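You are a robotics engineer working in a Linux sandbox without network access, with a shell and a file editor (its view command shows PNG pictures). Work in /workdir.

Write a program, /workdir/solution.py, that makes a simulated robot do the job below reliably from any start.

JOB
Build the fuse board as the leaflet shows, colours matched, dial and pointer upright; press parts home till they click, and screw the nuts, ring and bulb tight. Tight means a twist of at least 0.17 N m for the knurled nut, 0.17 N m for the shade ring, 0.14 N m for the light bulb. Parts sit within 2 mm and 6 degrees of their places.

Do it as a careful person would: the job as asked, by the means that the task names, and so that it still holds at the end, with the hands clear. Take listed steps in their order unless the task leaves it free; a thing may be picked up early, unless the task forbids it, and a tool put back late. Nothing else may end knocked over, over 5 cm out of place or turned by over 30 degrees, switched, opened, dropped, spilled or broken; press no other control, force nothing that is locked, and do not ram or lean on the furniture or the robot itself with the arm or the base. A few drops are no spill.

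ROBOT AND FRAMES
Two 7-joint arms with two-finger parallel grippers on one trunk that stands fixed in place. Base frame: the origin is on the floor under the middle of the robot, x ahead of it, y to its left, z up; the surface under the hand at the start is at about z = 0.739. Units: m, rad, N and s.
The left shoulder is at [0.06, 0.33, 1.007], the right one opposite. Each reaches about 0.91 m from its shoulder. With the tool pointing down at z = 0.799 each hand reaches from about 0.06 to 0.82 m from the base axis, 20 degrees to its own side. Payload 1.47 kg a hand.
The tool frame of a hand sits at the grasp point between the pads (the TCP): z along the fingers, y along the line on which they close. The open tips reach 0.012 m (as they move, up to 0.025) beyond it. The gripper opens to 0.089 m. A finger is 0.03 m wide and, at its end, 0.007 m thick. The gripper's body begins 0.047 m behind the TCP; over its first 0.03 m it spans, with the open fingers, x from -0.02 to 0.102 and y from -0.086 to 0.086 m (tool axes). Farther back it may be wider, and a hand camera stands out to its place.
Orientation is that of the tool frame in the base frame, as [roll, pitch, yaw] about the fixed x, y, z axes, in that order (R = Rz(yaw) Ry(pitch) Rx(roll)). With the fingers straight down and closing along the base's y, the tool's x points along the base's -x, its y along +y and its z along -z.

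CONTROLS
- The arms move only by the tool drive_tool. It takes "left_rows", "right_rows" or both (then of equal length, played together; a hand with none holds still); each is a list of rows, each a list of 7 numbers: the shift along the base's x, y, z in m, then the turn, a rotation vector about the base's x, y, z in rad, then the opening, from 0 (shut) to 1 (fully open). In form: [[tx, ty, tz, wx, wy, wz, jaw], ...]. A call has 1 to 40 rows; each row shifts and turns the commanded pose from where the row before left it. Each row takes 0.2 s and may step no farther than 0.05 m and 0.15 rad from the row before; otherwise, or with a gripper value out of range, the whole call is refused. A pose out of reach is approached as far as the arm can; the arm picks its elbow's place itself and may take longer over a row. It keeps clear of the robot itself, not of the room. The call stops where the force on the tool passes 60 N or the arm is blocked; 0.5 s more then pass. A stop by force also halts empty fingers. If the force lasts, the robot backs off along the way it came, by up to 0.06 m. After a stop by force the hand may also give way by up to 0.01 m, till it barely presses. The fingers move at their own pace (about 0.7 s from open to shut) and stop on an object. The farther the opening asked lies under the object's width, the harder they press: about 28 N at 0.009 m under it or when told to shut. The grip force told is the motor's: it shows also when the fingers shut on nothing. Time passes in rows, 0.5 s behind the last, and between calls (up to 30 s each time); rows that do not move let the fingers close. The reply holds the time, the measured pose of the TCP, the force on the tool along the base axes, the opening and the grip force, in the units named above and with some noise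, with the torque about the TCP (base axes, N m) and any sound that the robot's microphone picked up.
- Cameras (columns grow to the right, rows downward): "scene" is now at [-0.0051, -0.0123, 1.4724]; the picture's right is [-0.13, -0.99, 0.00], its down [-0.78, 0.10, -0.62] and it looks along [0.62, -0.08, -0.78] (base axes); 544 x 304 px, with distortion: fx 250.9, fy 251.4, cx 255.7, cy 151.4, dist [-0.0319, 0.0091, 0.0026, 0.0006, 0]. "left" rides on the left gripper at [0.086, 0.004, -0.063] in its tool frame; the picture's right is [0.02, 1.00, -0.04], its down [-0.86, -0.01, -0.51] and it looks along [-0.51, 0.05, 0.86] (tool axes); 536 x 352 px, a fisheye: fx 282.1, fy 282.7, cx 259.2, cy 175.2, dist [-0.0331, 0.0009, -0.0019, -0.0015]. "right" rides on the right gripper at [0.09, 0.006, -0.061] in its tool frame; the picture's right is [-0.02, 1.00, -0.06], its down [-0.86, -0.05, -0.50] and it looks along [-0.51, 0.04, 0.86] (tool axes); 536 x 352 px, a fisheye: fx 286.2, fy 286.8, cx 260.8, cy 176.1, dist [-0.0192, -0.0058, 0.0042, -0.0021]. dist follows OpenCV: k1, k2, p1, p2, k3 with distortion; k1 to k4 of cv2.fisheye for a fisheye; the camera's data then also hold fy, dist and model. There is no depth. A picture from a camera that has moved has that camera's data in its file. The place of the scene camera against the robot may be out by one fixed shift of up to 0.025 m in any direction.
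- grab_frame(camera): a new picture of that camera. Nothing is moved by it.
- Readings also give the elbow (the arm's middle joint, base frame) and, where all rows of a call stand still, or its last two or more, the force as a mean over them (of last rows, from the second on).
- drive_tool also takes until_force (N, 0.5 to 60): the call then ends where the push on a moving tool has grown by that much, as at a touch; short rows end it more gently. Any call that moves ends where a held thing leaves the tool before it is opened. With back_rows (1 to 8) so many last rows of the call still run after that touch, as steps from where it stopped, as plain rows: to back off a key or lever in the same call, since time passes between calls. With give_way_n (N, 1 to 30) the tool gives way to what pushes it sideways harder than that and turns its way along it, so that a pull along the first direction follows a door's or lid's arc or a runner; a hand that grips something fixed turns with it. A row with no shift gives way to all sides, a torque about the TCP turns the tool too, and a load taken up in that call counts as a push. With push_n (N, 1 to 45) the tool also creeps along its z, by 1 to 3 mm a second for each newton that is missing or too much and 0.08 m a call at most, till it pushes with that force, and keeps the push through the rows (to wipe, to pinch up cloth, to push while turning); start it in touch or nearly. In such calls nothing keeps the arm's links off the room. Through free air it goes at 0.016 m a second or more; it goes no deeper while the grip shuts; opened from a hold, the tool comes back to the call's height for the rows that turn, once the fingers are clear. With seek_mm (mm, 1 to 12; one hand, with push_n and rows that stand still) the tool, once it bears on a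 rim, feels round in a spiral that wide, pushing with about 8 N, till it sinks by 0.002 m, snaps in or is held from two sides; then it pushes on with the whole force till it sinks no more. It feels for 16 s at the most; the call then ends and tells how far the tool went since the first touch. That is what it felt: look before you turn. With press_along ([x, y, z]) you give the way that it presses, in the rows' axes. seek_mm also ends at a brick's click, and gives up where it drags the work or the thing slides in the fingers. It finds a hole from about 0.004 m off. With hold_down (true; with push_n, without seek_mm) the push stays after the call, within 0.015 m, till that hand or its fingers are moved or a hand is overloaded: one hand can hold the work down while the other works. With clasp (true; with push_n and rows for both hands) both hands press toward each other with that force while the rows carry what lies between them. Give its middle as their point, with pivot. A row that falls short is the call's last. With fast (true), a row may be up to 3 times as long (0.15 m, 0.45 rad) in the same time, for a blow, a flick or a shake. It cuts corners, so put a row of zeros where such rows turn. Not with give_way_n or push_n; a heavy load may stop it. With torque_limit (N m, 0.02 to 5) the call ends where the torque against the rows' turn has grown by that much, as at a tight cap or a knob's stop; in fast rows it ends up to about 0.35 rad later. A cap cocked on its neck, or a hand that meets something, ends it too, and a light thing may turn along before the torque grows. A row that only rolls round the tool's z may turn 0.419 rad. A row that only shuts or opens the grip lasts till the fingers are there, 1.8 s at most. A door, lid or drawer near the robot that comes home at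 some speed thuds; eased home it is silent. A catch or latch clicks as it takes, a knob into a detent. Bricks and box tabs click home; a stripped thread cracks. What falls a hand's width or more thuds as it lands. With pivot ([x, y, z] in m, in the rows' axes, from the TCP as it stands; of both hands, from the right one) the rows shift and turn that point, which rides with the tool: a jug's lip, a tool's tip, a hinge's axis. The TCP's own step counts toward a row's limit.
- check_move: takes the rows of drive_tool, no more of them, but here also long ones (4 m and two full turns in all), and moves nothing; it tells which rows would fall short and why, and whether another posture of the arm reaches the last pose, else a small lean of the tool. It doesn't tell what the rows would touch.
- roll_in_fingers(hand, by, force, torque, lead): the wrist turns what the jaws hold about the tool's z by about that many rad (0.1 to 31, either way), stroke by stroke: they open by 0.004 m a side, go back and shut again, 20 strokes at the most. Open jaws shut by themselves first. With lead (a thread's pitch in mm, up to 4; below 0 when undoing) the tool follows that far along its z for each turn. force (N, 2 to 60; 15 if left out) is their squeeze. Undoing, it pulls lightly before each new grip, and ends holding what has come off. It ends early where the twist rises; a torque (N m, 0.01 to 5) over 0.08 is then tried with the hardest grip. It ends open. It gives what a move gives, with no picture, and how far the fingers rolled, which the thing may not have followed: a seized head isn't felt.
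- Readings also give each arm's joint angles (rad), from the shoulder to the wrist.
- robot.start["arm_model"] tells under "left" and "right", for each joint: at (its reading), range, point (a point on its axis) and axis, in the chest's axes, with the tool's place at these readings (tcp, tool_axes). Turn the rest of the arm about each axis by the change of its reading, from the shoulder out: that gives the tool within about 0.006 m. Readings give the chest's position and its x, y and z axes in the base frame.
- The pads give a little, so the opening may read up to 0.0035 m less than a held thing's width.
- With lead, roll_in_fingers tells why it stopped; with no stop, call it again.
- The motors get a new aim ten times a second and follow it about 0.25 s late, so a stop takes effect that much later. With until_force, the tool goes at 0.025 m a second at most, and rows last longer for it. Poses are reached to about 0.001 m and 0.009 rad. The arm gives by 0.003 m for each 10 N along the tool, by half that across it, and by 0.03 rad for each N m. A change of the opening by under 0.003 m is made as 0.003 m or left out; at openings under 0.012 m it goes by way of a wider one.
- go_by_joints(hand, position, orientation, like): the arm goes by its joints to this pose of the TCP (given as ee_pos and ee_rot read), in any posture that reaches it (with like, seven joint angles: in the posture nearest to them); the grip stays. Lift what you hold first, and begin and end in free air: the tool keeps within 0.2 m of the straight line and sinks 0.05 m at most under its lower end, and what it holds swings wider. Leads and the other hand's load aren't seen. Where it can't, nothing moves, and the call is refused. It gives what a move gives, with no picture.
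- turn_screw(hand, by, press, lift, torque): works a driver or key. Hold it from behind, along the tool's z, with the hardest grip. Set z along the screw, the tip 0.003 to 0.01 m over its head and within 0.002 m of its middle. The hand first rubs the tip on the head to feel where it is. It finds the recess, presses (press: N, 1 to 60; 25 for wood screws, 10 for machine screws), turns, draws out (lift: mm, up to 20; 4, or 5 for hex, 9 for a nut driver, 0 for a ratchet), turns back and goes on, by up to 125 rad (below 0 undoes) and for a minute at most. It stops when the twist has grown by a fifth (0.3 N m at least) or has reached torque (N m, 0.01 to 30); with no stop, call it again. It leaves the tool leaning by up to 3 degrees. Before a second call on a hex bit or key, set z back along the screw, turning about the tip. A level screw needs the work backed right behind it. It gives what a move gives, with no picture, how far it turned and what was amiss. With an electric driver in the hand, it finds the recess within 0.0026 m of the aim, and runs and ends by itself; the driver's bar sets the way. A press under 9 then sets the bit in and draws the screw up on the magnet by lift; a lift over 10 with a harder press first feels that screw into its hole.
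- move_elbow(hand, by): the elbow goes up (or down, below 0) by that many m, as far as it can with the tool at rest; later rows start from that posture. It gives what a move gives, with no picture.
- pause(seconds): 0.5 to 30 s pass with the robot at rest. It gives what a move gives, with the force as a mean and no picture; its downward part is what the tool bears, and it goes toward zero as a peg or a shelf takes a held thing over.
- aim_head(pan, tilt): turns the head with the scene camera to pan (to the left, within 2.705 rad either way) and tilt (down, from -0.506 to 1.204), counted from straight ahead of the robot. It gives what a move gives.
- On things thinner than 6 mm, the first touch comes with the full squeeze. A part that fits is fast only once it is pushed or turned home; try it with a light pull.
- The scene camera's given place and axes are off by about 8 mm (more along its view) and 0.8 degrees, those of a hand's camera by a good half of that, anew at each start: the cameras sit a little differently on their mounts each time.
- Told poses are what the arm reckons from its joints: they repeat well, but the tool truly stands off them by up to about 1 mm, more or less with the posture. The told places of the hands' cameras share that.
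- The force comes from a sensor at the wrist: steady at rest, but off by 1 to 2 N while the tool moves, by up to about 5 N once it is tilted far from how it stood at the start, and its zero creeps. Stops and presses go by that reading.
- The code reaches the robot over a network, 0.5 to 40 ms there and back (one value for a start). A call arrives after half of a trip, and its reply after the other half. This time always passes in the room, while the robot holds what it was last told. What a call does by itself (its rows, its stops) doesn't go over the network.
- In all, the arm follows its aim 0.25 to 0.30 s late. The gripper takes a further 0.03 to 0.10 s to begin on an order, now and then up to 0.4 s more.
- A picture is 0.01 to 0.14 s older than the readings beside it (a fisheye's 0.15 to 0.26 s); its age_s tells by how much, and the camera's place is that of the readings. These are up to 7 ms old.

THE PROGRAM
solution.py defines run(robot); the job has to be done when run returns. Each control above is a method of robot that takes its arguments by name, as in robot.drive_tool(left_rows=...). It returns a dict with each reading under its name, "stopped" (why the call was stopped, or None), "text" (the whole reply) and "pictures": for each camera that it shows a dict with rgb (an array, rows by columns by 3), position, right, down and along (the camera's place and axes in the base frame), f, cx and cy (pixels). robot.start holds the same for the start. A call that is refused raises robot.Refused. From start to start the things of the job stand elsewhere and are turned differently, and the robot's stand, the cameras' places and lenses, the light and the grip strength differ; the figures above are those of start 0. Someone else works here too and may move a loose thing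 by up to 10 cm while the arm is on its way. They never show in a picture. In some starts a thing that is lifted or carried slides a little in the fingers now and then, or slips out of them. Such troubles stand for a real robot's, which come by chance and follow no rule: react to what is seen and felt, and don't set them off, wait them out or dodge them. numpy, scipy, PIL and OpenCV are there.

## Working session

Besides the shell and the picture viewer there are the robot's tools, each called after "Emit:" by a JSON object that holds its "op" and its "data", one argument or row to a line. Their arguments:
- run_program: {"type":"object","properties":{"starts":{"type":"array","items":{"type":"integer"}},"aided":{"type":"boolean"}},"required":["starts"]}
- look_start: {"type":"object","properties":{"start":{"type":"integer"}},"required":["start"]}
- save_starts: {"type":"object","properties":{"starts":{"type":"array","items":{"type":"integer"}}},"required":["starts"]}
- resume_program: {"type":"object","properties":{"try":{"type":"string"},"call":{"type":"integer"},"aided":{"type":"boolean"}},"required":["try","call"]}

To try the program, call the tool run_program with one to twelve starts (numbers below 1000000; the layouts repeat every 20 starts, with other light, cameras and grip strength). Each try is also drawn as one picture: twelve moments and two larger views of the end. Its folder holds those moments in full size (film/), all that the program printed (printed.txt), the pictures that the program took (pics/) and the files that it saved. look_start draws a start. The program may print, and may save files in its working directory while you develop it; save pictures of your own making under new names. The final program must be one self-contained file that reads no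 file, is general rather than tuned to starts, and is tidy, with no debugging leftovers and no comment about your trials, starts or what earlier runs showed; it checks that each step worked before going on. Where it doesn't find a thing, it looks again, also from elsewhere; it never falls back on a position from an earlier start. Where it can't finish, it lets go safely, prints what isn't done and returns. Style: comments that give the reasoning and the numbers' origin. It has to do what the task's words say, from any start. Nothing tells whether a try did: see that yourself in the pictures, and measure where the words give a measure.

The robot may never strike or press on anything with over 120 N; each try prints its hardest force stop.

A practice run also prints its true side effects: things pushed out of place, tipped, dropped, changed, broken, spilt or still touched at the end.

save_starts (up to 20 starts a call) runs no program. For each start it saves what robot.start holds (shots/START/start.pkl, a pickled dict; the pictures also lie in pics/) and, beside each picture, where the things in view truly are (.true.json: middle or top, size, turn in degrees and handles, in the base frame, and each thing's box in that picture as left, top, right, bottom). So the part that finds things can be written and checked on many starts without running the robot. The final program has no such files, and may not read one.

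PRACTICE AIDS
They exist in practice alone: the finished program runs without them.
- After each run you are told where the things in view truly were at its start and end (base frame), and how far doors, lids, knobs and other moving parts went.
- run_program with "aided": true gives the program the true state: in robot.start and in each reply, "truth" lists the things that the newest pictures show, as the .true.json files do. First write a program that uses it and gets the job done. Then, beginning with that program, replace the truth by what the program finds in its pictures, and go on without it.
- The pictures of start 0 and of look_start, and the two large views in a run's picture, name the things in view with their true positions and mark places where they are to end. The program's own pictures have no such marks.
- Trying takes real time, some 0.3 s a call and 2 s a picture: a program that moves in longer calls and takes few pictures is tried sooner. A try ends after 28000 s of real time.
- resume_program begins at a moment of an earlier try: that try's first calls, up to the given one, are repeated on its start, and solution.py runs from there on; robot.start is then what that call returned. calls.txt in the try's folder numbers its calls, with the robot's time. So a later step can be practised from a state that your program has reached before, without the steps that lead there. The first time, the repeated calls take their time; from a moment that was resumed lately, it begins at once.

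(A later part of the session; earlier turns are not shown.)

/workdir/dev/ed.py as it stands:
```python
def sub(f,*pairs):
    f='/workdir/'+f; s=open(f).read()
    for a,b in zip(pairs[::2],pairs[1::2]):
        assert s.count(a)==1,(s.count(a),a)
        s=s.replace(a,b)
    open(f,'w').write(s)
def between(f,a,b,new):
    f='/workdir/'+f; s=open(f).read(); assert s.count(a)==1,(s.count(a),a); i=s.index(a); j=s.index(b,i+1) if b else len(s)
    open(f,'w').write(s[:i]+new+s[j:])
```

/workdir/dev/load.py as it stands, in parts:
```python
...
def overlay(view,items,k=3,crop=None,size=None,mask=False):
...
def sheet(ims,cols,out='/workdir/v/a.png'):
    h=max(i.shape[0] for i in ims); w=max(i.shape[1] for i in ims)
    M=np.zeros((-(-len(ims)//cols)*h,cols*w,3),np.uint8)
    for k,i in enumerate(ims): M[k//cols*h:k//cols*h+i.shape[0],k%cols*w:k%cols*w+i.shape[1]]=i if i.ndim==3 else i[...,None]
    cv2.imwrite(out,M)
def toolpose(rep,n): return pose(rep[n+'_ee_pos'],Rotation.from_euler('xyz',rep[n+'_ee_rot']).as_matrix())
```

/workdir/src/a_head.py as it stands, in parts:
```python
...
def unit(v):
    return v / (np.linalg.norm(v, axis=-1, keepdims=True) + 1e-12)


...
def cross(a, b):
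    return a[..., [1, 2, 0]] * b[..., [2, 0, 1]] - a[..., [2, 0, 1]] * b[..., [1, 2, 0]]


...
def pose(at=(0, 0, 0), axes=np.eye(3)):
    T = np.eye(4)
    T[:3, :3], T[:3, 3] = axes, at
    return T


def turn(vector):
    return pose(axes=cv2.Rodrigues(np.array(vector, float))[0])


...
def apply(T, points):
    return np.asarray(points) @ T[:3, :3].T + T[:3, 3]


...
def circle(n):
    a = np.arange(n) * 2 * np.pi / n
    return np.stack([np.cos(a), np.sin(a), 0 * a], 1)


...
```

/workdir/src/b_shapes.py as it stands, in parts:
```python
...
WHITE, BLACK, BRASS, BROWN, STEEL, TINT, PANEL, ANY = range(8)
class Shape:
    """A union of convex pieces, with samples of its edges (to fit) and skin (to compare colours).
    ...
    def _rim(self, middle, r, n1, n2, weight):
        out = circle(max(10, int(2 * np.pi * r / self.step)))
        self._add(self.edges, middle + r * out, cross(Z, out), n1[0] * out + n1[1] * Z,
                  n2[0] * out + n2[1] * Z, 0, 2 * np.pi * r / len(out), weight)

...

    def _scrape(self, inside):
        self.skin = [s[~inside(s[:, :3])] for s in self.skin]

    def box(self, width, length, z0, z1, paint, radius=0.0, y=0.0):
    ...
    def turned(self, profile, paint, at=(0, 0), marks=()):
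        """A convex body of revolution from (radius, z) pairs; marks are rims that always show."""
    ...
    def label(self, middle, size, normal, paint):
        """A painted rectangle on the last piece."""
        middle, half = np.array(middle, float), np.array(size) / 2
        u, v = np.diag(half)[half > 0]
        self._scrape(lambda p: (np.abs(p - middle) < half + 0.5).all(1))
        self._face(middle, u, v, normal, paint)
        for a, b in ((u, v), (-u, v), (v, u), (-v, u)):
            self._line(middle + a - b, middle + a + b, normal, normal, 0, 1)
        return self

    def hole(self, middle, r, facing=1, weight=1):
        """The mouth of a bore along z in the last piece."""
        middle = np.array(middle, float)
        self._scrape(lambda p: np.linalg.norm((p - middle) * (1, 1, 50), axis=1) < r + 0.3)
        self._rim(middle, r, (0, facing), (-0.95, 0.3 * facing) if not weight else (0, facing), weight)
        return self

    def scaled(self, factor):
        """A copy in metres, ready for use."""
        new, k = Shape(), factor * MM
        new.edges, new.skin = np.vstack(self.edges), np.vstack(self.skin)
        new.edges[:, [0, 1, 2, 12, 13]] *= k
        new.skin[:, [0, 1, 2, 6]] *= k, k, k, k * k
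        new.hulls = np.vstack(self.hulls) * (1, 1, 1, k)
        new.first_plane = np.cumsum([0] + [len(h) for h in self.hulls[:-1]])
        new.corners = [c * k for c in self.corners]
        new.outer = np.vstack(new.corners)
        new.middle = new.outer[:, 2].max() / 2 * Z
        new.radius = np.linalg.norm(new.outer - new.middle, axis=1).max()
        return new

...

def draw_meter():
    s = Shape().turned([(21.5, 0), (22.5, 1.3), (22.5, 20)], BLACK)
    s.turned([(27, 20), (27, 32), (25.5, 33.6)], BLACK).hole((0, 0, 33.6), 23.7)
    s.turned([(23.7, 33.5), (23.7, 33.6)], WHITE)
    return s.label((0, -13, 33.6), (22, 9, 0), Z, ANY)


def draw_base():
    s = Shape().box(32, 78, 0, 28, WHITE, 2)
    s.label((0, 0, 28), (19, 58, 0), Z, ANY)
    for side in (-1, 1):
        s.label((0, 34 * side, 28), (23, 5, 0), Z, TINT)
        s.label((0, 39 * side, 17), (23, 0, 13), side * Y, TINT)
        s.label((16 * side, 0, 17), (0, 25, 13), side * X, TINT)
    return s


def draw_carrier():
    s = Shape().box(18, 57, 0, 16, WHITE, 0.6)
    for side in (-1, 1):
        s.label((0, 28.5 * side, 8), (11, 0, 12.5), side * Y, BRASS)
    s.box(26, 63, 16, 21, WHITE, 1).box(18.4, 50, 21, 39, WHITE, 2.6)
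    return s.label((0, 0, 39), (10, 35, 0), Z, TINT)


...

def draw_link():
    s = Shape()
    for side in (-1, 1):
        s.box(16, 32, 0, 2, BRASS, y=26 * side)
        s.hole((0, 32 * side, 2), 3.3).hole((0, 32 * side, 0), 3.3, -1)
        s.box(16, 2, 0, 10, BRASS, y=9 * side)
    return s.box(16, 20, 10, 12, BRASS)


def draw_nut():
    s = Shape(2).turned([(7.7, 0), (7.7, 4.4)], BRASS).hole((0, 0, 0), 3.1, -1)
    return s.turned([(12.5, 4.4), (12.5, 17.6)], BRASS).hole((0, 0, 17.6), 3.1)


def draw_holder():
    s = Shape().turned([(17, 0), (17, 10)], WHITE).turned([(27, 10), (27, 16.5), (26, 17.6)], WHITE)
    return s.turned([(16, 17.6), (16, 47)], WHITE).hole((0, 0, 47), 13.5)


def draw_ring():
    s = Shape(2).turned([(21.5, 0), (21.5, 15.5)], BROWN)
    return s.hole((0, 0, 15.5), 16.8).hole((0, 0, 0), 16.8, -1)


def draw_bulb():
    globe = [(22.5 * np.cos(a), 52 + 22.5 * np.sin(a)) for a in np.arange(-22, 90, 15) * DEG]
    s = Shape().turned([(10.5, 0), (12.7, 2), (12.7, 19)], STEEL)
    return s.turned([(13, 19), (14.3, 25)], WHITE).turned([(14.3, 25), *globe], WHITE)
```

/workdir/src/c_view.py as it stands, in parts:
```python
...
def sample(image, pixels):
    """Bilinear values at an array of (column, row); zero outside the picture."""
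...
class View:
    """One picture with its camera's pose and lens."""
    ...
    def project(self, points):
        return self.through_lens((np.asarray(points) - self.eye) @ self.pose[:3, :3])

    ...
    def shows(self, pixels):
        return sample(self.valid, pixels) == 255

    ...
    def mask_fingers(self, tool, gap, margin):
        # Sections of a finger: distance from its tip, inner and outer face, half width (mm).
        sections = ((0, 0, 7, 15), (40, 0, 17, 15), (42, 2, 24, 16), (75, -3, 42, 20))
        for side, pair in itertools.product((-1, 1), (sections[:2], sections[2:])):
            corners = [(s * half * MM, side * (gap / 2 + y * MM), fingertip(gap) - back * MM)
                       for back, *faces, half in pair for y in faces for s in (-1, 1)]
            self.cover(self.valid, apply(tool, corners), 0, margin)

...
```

View /workdir/v/a.png

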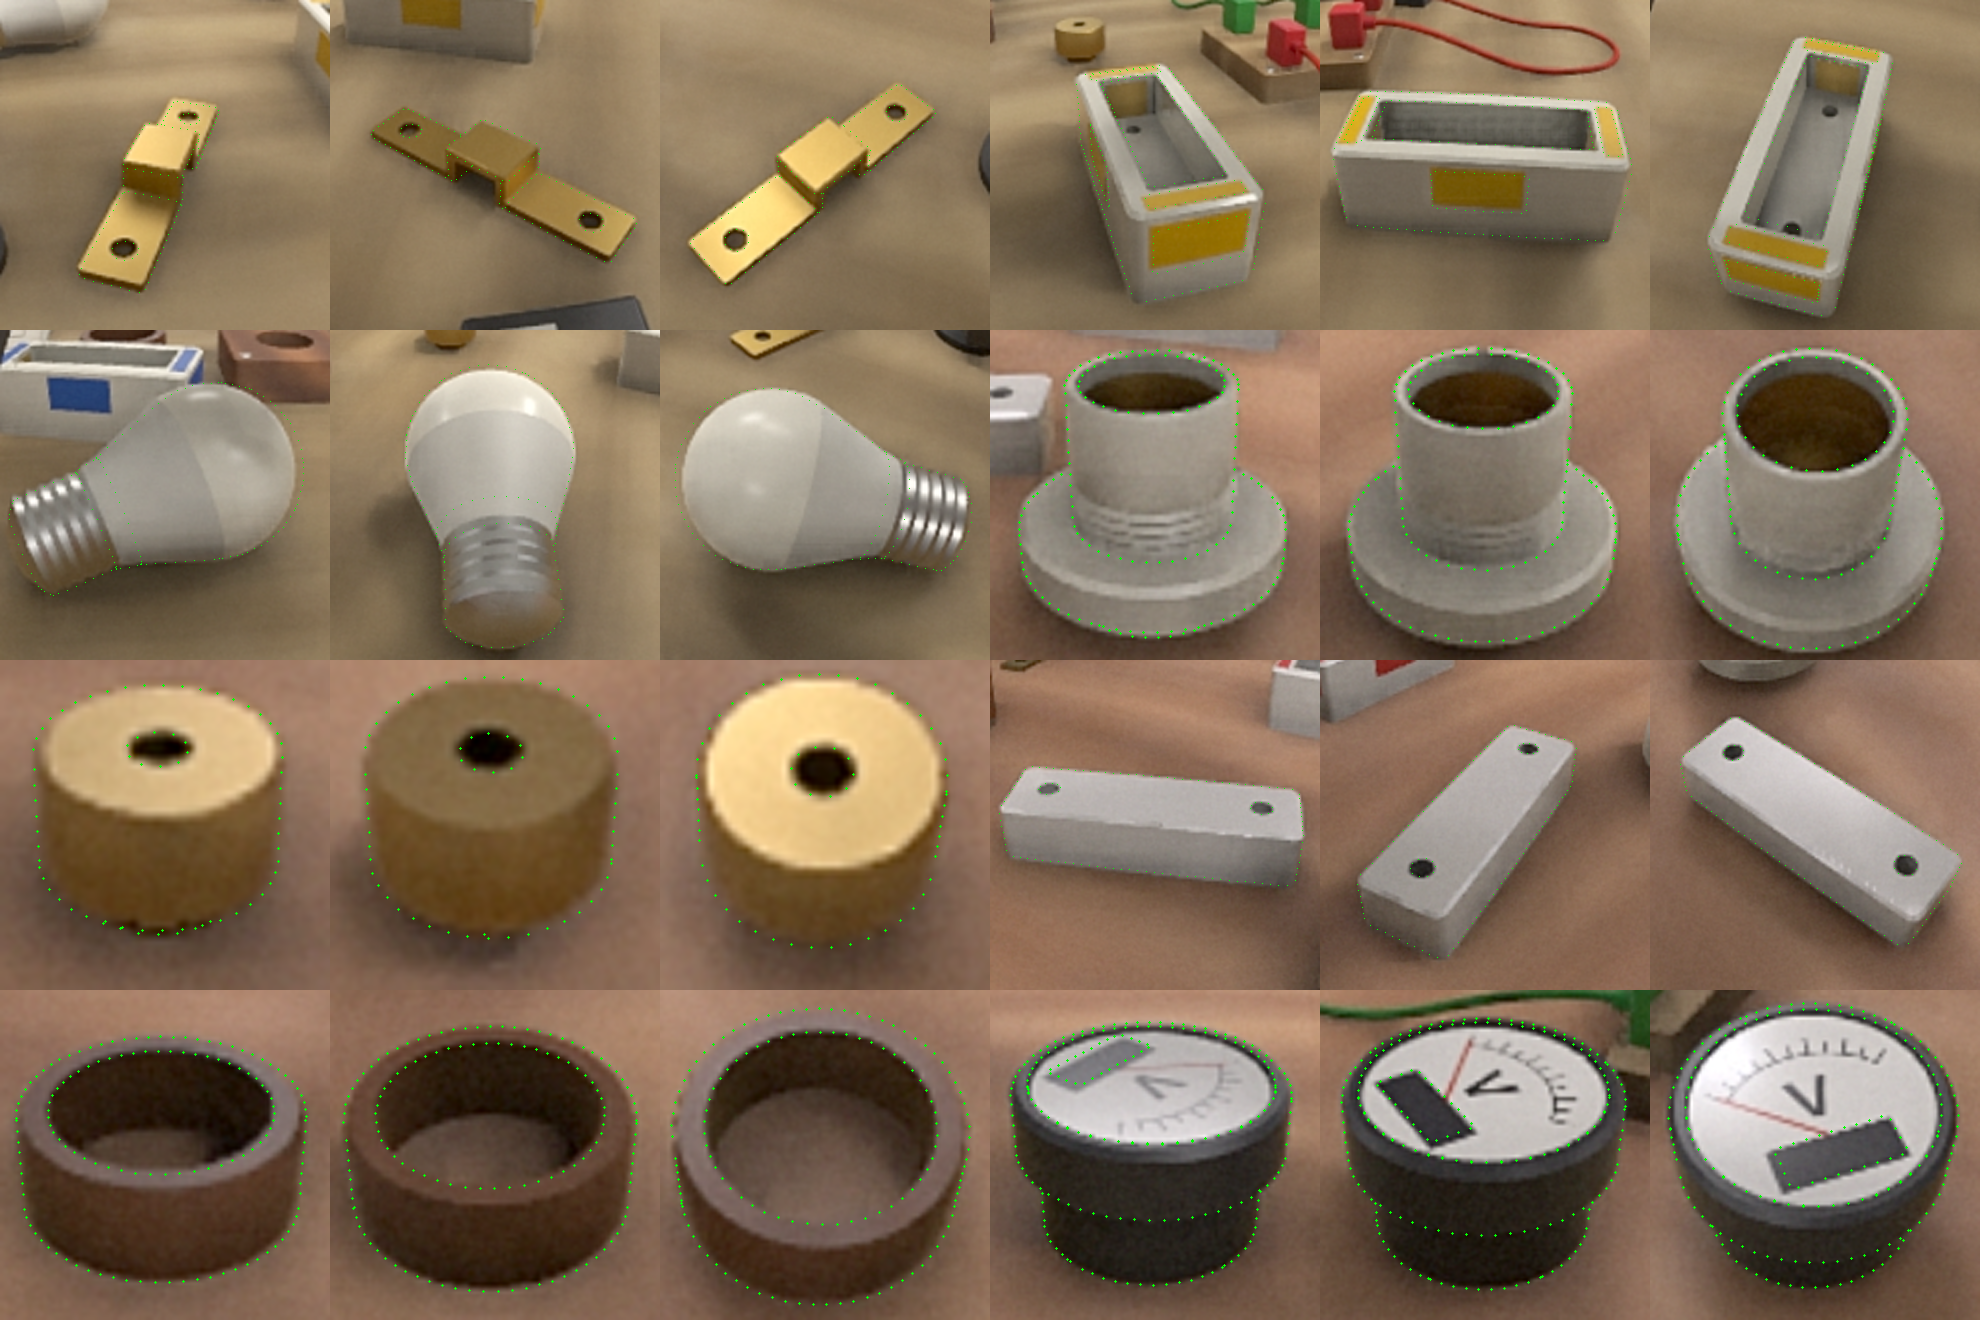

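```bash
cd /workdir/dev; python3 - <<'E'
from ed import *
between('src/b_shapes.py','def draw_meter','def draw_carrier','''def draw_meter():
    s = Shape().turned([(21.2, 0), (22.5, 1.3), (22.5, 20)], BLACK)
    s.turned([(27, 20), (27, 32), (25.8, 33.2)], BLACK).hole((0, 0, 33.2), 23.3, paint=WHITE)
    return s.label((0, -13, 33.2), (23, 9, 0), Z, BLACK)


def draw_base():
    s = Shape().box(32, 78, 0, 28.2, WHITE, 2.3)
    s.label((0, 0, 28.2), (19.6, 59.6, 0), Z, ANY)
    for side in (-1, 1):
        s.label((0, 34.2 * side, 28.2), (24, 5.8, 0), Z, TINT)
        s.label((0, 39 * side, 18), (24, 0, 12), side * Y, TINT)
        s.label((16 * side, 0, 18), (0, 25, 12), side * X, TINT)
    return s


''')
between('src/b_shapes.py','def draw_link',None,'''def draw_link():
    s = Shape()
    for side in (-1, 1):
        s.box(16, 32, 0, 2.6, BRASS, y=26 * side)
        s.hole((0, 32 * side, 2.6), 3.3).hole((0, 32 * side, 0), 3.3, -1)
        s.box(16, 2, 0, 10, BRASS, y=9 * side)
    return s.box(16, 20, 10, 11.8, BRASS)


def draw_nut():
    s = Shape(2).turned([(7.9, 0), (7.9, 4)], BRASS).hole((0, 0, 0), 3.1, -1)
    return s.turned([(12.2, 4), (12.3, 16.8), (11.7, 17.7)], BRASS).hole((0, 0, 17.7), 3.1)


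def draw_holder():
    s = Shape().turned([(17, 0), (17, 9)], WHITE).turned([(27, 9), (27, 17.2), (26.3, 18)], WHITE)
    return s.turned([(16.1, 18), (16, 47)], WHITE).hole((0, 0, 47), 13.7)


def draw_ring():
    s = Shape(2).turned([(21.2, 0), (21.3, 15.6)], BROWN)
    return s.hole((0, 0, 15.6), 16.7).hole((0, 0, 0), 16.7, -1)


def draw_bulb():
    globe = [(22.6 * np.cos(a), 51 + 22.6 * np.sin(a)) for a in np.arange(-20, 90, 14) * DEG]
    s = Shape().turned([(9.2, 0), (12.7, 2.4), (12.7, 19)], STEEL)
    return s.turned([(13, 19), (14.3, 25)], WHITE).turned([(14.3, 25), *globe], WHITE)
''')
between('src/b_shapes.py','    def hole(','    def scaled','''    def hole(self, middle, r, facing=1, weight=1, paint=ANY):
        """The mouth of a bore along z in the last piece; with no weight only its near rim counts."""
        middle = np.array(middle, float)
        self._paint(lambda p: np.linalg.norm((p - middle) * (1, 1, 50), axis=1) < r, paint)
        self._rim(middle, r, (0, facing), (0, facing) if weight else (-0.95, 0.3 * facing), weight)
        return self

''')
sub('src/b_shapes.py','''    def _scrape(self, inside):
        self.skin = [s[~inside(s[:, :3])] for s in self.skin]
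''','''    def _paint(self, inside, paint):
        for samples in self.skin:
            samples[inside(samples[:, :3]), 7] = paint
''','self._scrape(lambda p: (np.abs(p - middle) < half + 0.5).all(1))','self.skin = [s[(np.abs(s[:, :3] - middle) > half + 0.5).any(1)] for s in self.skin]')
E
cd ..; cat > src/d_kin.py <<'E'


# ---------------------------------------------------------------------------------------------
# The arms' geometry. The link lengths are those of robot.start["arm_model"] with all joints at
# zero; the left arm counts every other joint the opposite way.

SHOULDER = {'left': np.array([0.06, 0.33, 1.0069]), 'right': np.array([0.06, -0.33, 1.0069])}
JOINT_SIGN = {'left': np.array([-1, 1, -1, 1, -1, 1, -1]), 'right': np.ones(7)}
JOINT_LOW = np.array([-3.054, -2.024, -3.054, -0.052, -3.054, -1.658, -3.054])
JOINT_HIGH = np.array([3.054, 2.059, 3.054, 3.159, 3.054, 3.106, 3.054])
UPPER_ARM, FOREARM = np.array([0.0525, 0, 0.293]), np.array([-0.0775, 0, 0.3425])
WRIST_TO_TCP = np.array([-0.076, 0, 0.2469])
LONGEST_STRETCH = 0.646     # shoulder to wrist; 0.649 is dead straight


def hinge(axis, angles):
    """A stack of turns about y (axis 1) or z (axis 2)."""
    i, j = (axis + 1) % 3, (axis + 2) % 3
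    T = np.tile(np.eye(4), (len(angles), 1, 1))
    T[:, i, i] = T[:, j, j] = np.cos(angles)
    T[:, j, i], T[:, i, j] = np.sin(angles), -np.sin(angles)
    return T


def link_frames(side, joints):
    """Frames of the elbow, the wrist and the tool for each row of joint angles."""
    q = (np.atleast_2d(joints) * JOINT_SIGN[side]).T
    elbow = (pose(SHOULDER[side]) @ hinge(2, q[0]) @ hinge(1, q[1]) @ hinge(2, q[2])
             @ pose(UPPER_ARM) @ hinge(1, q[3]))
    wrist = elbow @ pose(FOREARM) @ hinge(2, q[4]) @ hinge(1, q[5])
    return elbow, wrist, wrist @ pose(WRIST_TO_TCP) @ hinge(2, q[6] + np.pi)


def joint_angles(side, tools, swivel=0.0, bend=1):
    """Joint angles (NaN if there are none) for a stack of tool poses.

    swivel leans the elbow out of the upright plane, towards the right; bend is the sign of the
    sixth joint. The wrist sits beside the tool's axis, in one plane with it and the forearm, so
    its place is found by a few rounds of substitution.
    """
    a, b = np.linalg.norm(UPPER_ARM), np.linalg.norm(FOREARM)
    kink_a, kink_b = np.arcsin(UPPER_ARM[0] / a), np.arcsin(-FOREARM[0] / b)
    along = tools[:, :3, 2]
    flange = tools[:, :3, 3] - WRIST_TO_TCP[2] * along - SHOULDER[side]
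    wrist = flange
    for _ in range(8):
        span, line, before = np.linalg.norm(wrist, axis=1, keepdims=True), unit(wrist), wrist
        left = unit(cross(Z, line))
        up = cross(line, left) * np.cos(swivel) - left * np.sin(swivel)
        at_wrist = np.arccos(np.clip((b * b + span ** 2 - a * a) / (2 * b * span), -1, 1))
        fore = line * np.cos(at_wrist + kink_b) - up * np.sin(at_wrist + kink_b)
        inward = -bend * unit(fore - along * dot(fore, along)[:, None])
        wrist = flange - WRIST_TO_TCP[0] * inward
    at_shoulder = np.arccos(np.clip((a * a + span ** 2 - b * b) / (2 * a * span), -1, 1))
    upper = line * np.cos(at_shoulder + kink_a) + up * np.sin(at_shoulder + kink_a)
    elbow_axis, wrist_axis = cross(up, line), cross(along, inward)
    shoulder_axis = unit(cross(Z, upper))
    shoulder_axis *= np.where(dot(shoulder_axis, elbow_axis) < 0, -1, 1)[:, None]

    def about(axis, u, v):
        return np.arctan2(dot(cross(u, v), axis), dot(u, v))

    q = np.stack([about(Z, Y, shoulder_axis), about(shoulder_axis, Z, upper),
                  about(upper, shoulder_axis, elbow_axis),
                  (at_wrist + at_shoulder)[:, 0] + kink_a + kink_b,
                  about(fore, elbow_axis, wrist_axis), about(wrist_axis, fore, along),
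                  about(along, inward, -tools[:, :3, 0])], 1)
    good = ((span[:, 0] < LONGEST_STRETCH) & (np.linalg.norm(wrist - before, axis=1) < MM)
            & (q > JOINT_LOW + 0.1).all(1) & (q < JOINT_HIGH - 0.1).all(1))
    return np.where(good[:, None], q * JOINT_SIGN[side], np.nan)
E
cat > t.py <<'E'
exec(open('/workdir/dev/load.py').read())
rng=np.random.default_rng(0)
T=np.array([pose((rng.uniform(.3,.8),rng.uniform(-.1,.6),rng.uniform(.75,.95)))@turn([*rng.normal(0,.4,2),0])@turn(rng.uniform(-3,3)*Z)@turn(np.pi*X) for _ in range(1000)])
t=time.time(); q=joint_angles('left',T,.3); print(time.time()-t,np.isfinite(q[:,0]).mean(), np.isfinite(joint_angles('left',T,.3,-1)[:,0]).mean()); print(np.nanmax(np.abs(link_frames('left',q)[2]-T)))
for q in ([-0.281,0.421,0.342,1.515,-0.213,0.668,-3.03],[-0.253,0.539,0.428,1.597,-0.517,0.492,-2.7]): print([f[0,:3,3] for f in link_frames('left',q)])
ims=[]
def draw(v,im,side,q):
    e,w,t=[f[0] for f in link_frames(side,q)]
    for F,p,r,col in [(e,(0,0,0),.06,0),(e,(0,.06,0),.05,1),(e,(0,-.06,0),.05,2),(e,(-.0775,0,.1),.05,0),(e,(-.0775,0,.2),.05,0),(w,(0,0,0),.05,0),(w,(0,.04,0),.04,1),(w,(0,-.04,0),.04,2),(t,(0,0,-.247),.045,0),(t,(0,0,-.18),.04,0),(t,(0,0,-.11),.04,0),(t,(.086,0,-.063),.016,0),(pose(SHOULDER[side]),(0,0,0),.07,0),(pose(SHOULDER[side]),(0,0,-.22),.06,0)]:
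        c=apply(F,p); d=unit(c-v.eye); u=unit(cross(d,Z)); pts=c+r*(circle(40)[:,:1]*u+circle(40)[:,1:2]*cross(d,u))
        cv2.polylines(im,[(v.project(pts)*im.shape[1]/544).astype('i4')],True,[(0,200,0),(0,0,255),(255,0,0)][col],1)
for s in (10,1,19):
    st=pickle.load(open(f'shots/{s}/start.pkl','rb')); v=View(st['pictures']['scene'],'scene'); im=overlay(v,[],1.7)
    for side in SHOULDER:
        draw(v,im,side,st[side+'_joint angles']); print(np.abs(link_frames(side,st[side+'_joint angles'])[2][0]-toolpose(st,side)).max())
    ims.append(im)
v=View(pickle.load(open(f'shots/0/start.pkl','rb'))['pictures']['scene'],'scene'); im=cv2.resize(cv2.imread('runs/003_start0/film/11_35s.png'),im.shape[1::-1]); draw(v,im,'left',[0.55,1.241,0.229,0.365,-0.604,1.072,-2.409]); ims.append(im)
sheet(ims,2)
E
python3 t.py
```

```text
0.0019207000732421875 0.732 0.407
0.0006602265491255643
[array([0.2233, 0.3588, 1.2541]), array([0.5715, 0.3415, 1.2122]), array([0.7674, 0.3316, 1.0441])]
[array([0.2507, 0.3568, 1.2338]), array([0.5809, 0.2945, 1.1318]), array([0.776 , 0.2599, 0.966 ])]
0.0005140914540837581
0.0013439877086174885
0.0010204742037196624
0.0008682675802912026
0.0026104920905193653
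0.001992066999592756
```

View /workdir/v/a.png

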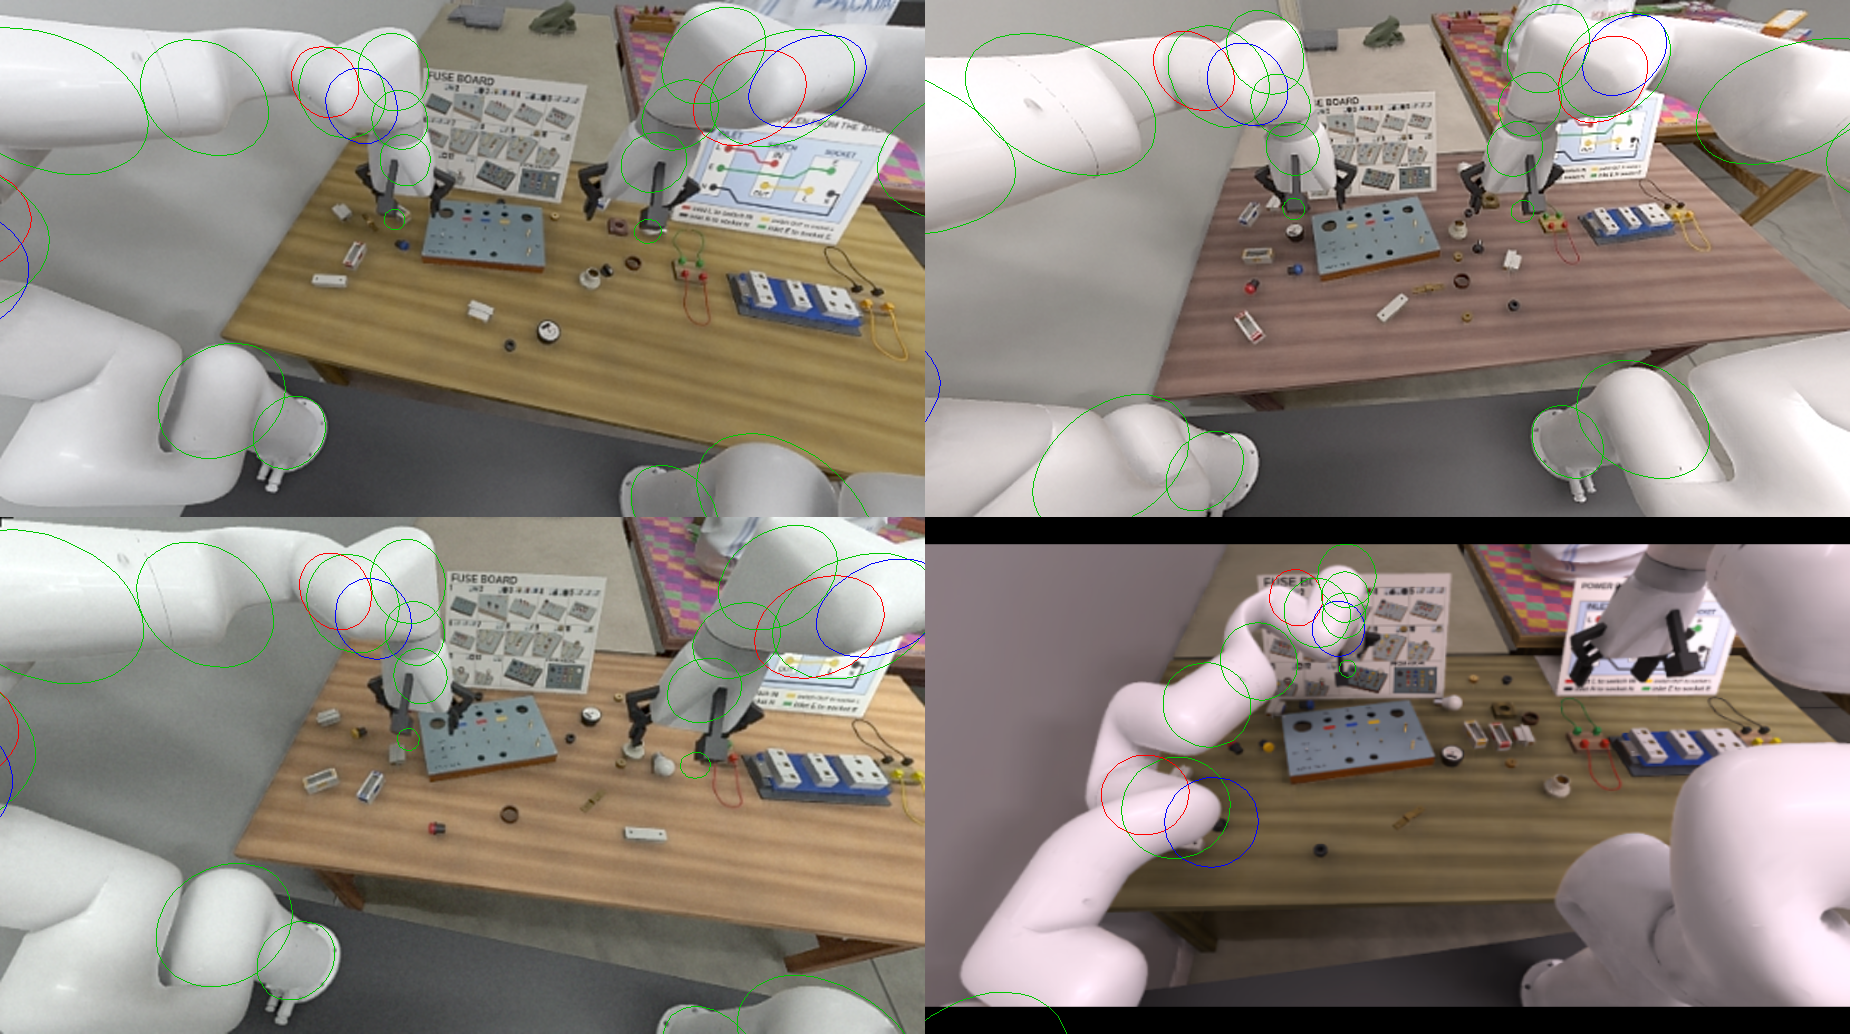

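```bash
cd /workdir; cat > t.py <<'E'
exec(open('/workdir/dev/load.py').read())
from scipy.optimize import least_squares
st=pickle.load(open(f'shots/0/start.pkl','rb')); v=View(st['pictures']['scene'],'scene')
def back(v,px,z): return least_squares(lambda p:v.project(np.r_[p,z])-px,[.5,0]).x
for px,z in (((200,624),.739),((380,196),.739),((960,608),.739),((392,690),0.08),((372,755),0.08),((405,700),0.0),((390,750),0.0)): print(px,back(v,np.array(px)/2.6,z))
def tones(rgb,s=1.0):
    l=np.log(cv2.GaussianBlur(rgb.astype('f4'),(0,0),s)+6)
    return np.dstack([l.mean(2),l[...,0]-l[...,1],l[...,1]-l[...,2]])
ims=[]
for s,c in ((14,'left'),(14,'right'),(10,'left'),(16,'right'),(11,'right'),(29,'right')):
    st=pickle.load(open(f'shots/{s}/start.pkl','rb')); v=View(st['pictures'][c],c); v.mask_fingers(toolpose(st,c),.089,10)
    t=tones(v.rgb); P=np.array([(x,y,.739) for x in np.arange(.3,.6,.01) for y in np.arange(-.4,.3,.01)]); px=v.project(P); w=sample(t,px)[v.shows(px)]; m=np.median(w,0); print(s,m,np.percentile(w,[10,90],axis=0).ravel())
    ch=np.linalg.norm((t-m)[...,1:],axis=2)
    g=np.sqrt(((cv2.Sobel(t,-1,1,0)**2+cv2.Sobel(t,-1,0,1)**2)*(1,2,2)).sum(2))/8
    ims+=[v.rgb[...,::-1],(ch*600).clip(0,255).astype('u1'),(g*3000).clip(0,255).astype('u1')]
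sheet(ims,3)
E
python3 t.py
```

```text
(200, 624) [0.3117 0.4808]
(380, 196) [1.1267 0.3956]
(960, 608) [ 0.2217 -0.3823]
(392, 690) [0.4097 0.4906]
(372, 755) [0.2945 0.5142]
(405, 700) [0.4099 0.4894]
(390, 750) [0.3167 0.5092]
14 [4.4386 0.2272 0.3966] [ 4.0684 -0.0307 -0.0487  4.5896  0.2507  0.4471]
14 [4.6599 0.1073 0.3539] [ 4.3598 -0.1619 -0.0992  4.7915  0.1267  0.4037]
10 [4.4492 0.2199 0.473 ] [ 4.0373 -0.1082 -0.071   4.6496  0.2385  0.5304]
16 [4.6501 0.1378 0.3327] [ 4.371  -0.1253 -0.0679  4.806   0.1648  0.4201]
11 [4.7064 0.1364 0.3734] [4.3466 0.1213 0.3125 4.8523 0.1532 0.419 ]
29 [4.6853 0.1217 0.5668] [ 4.3119 -0.149   0.0354  4.8523  0.1485  0.6319]
```

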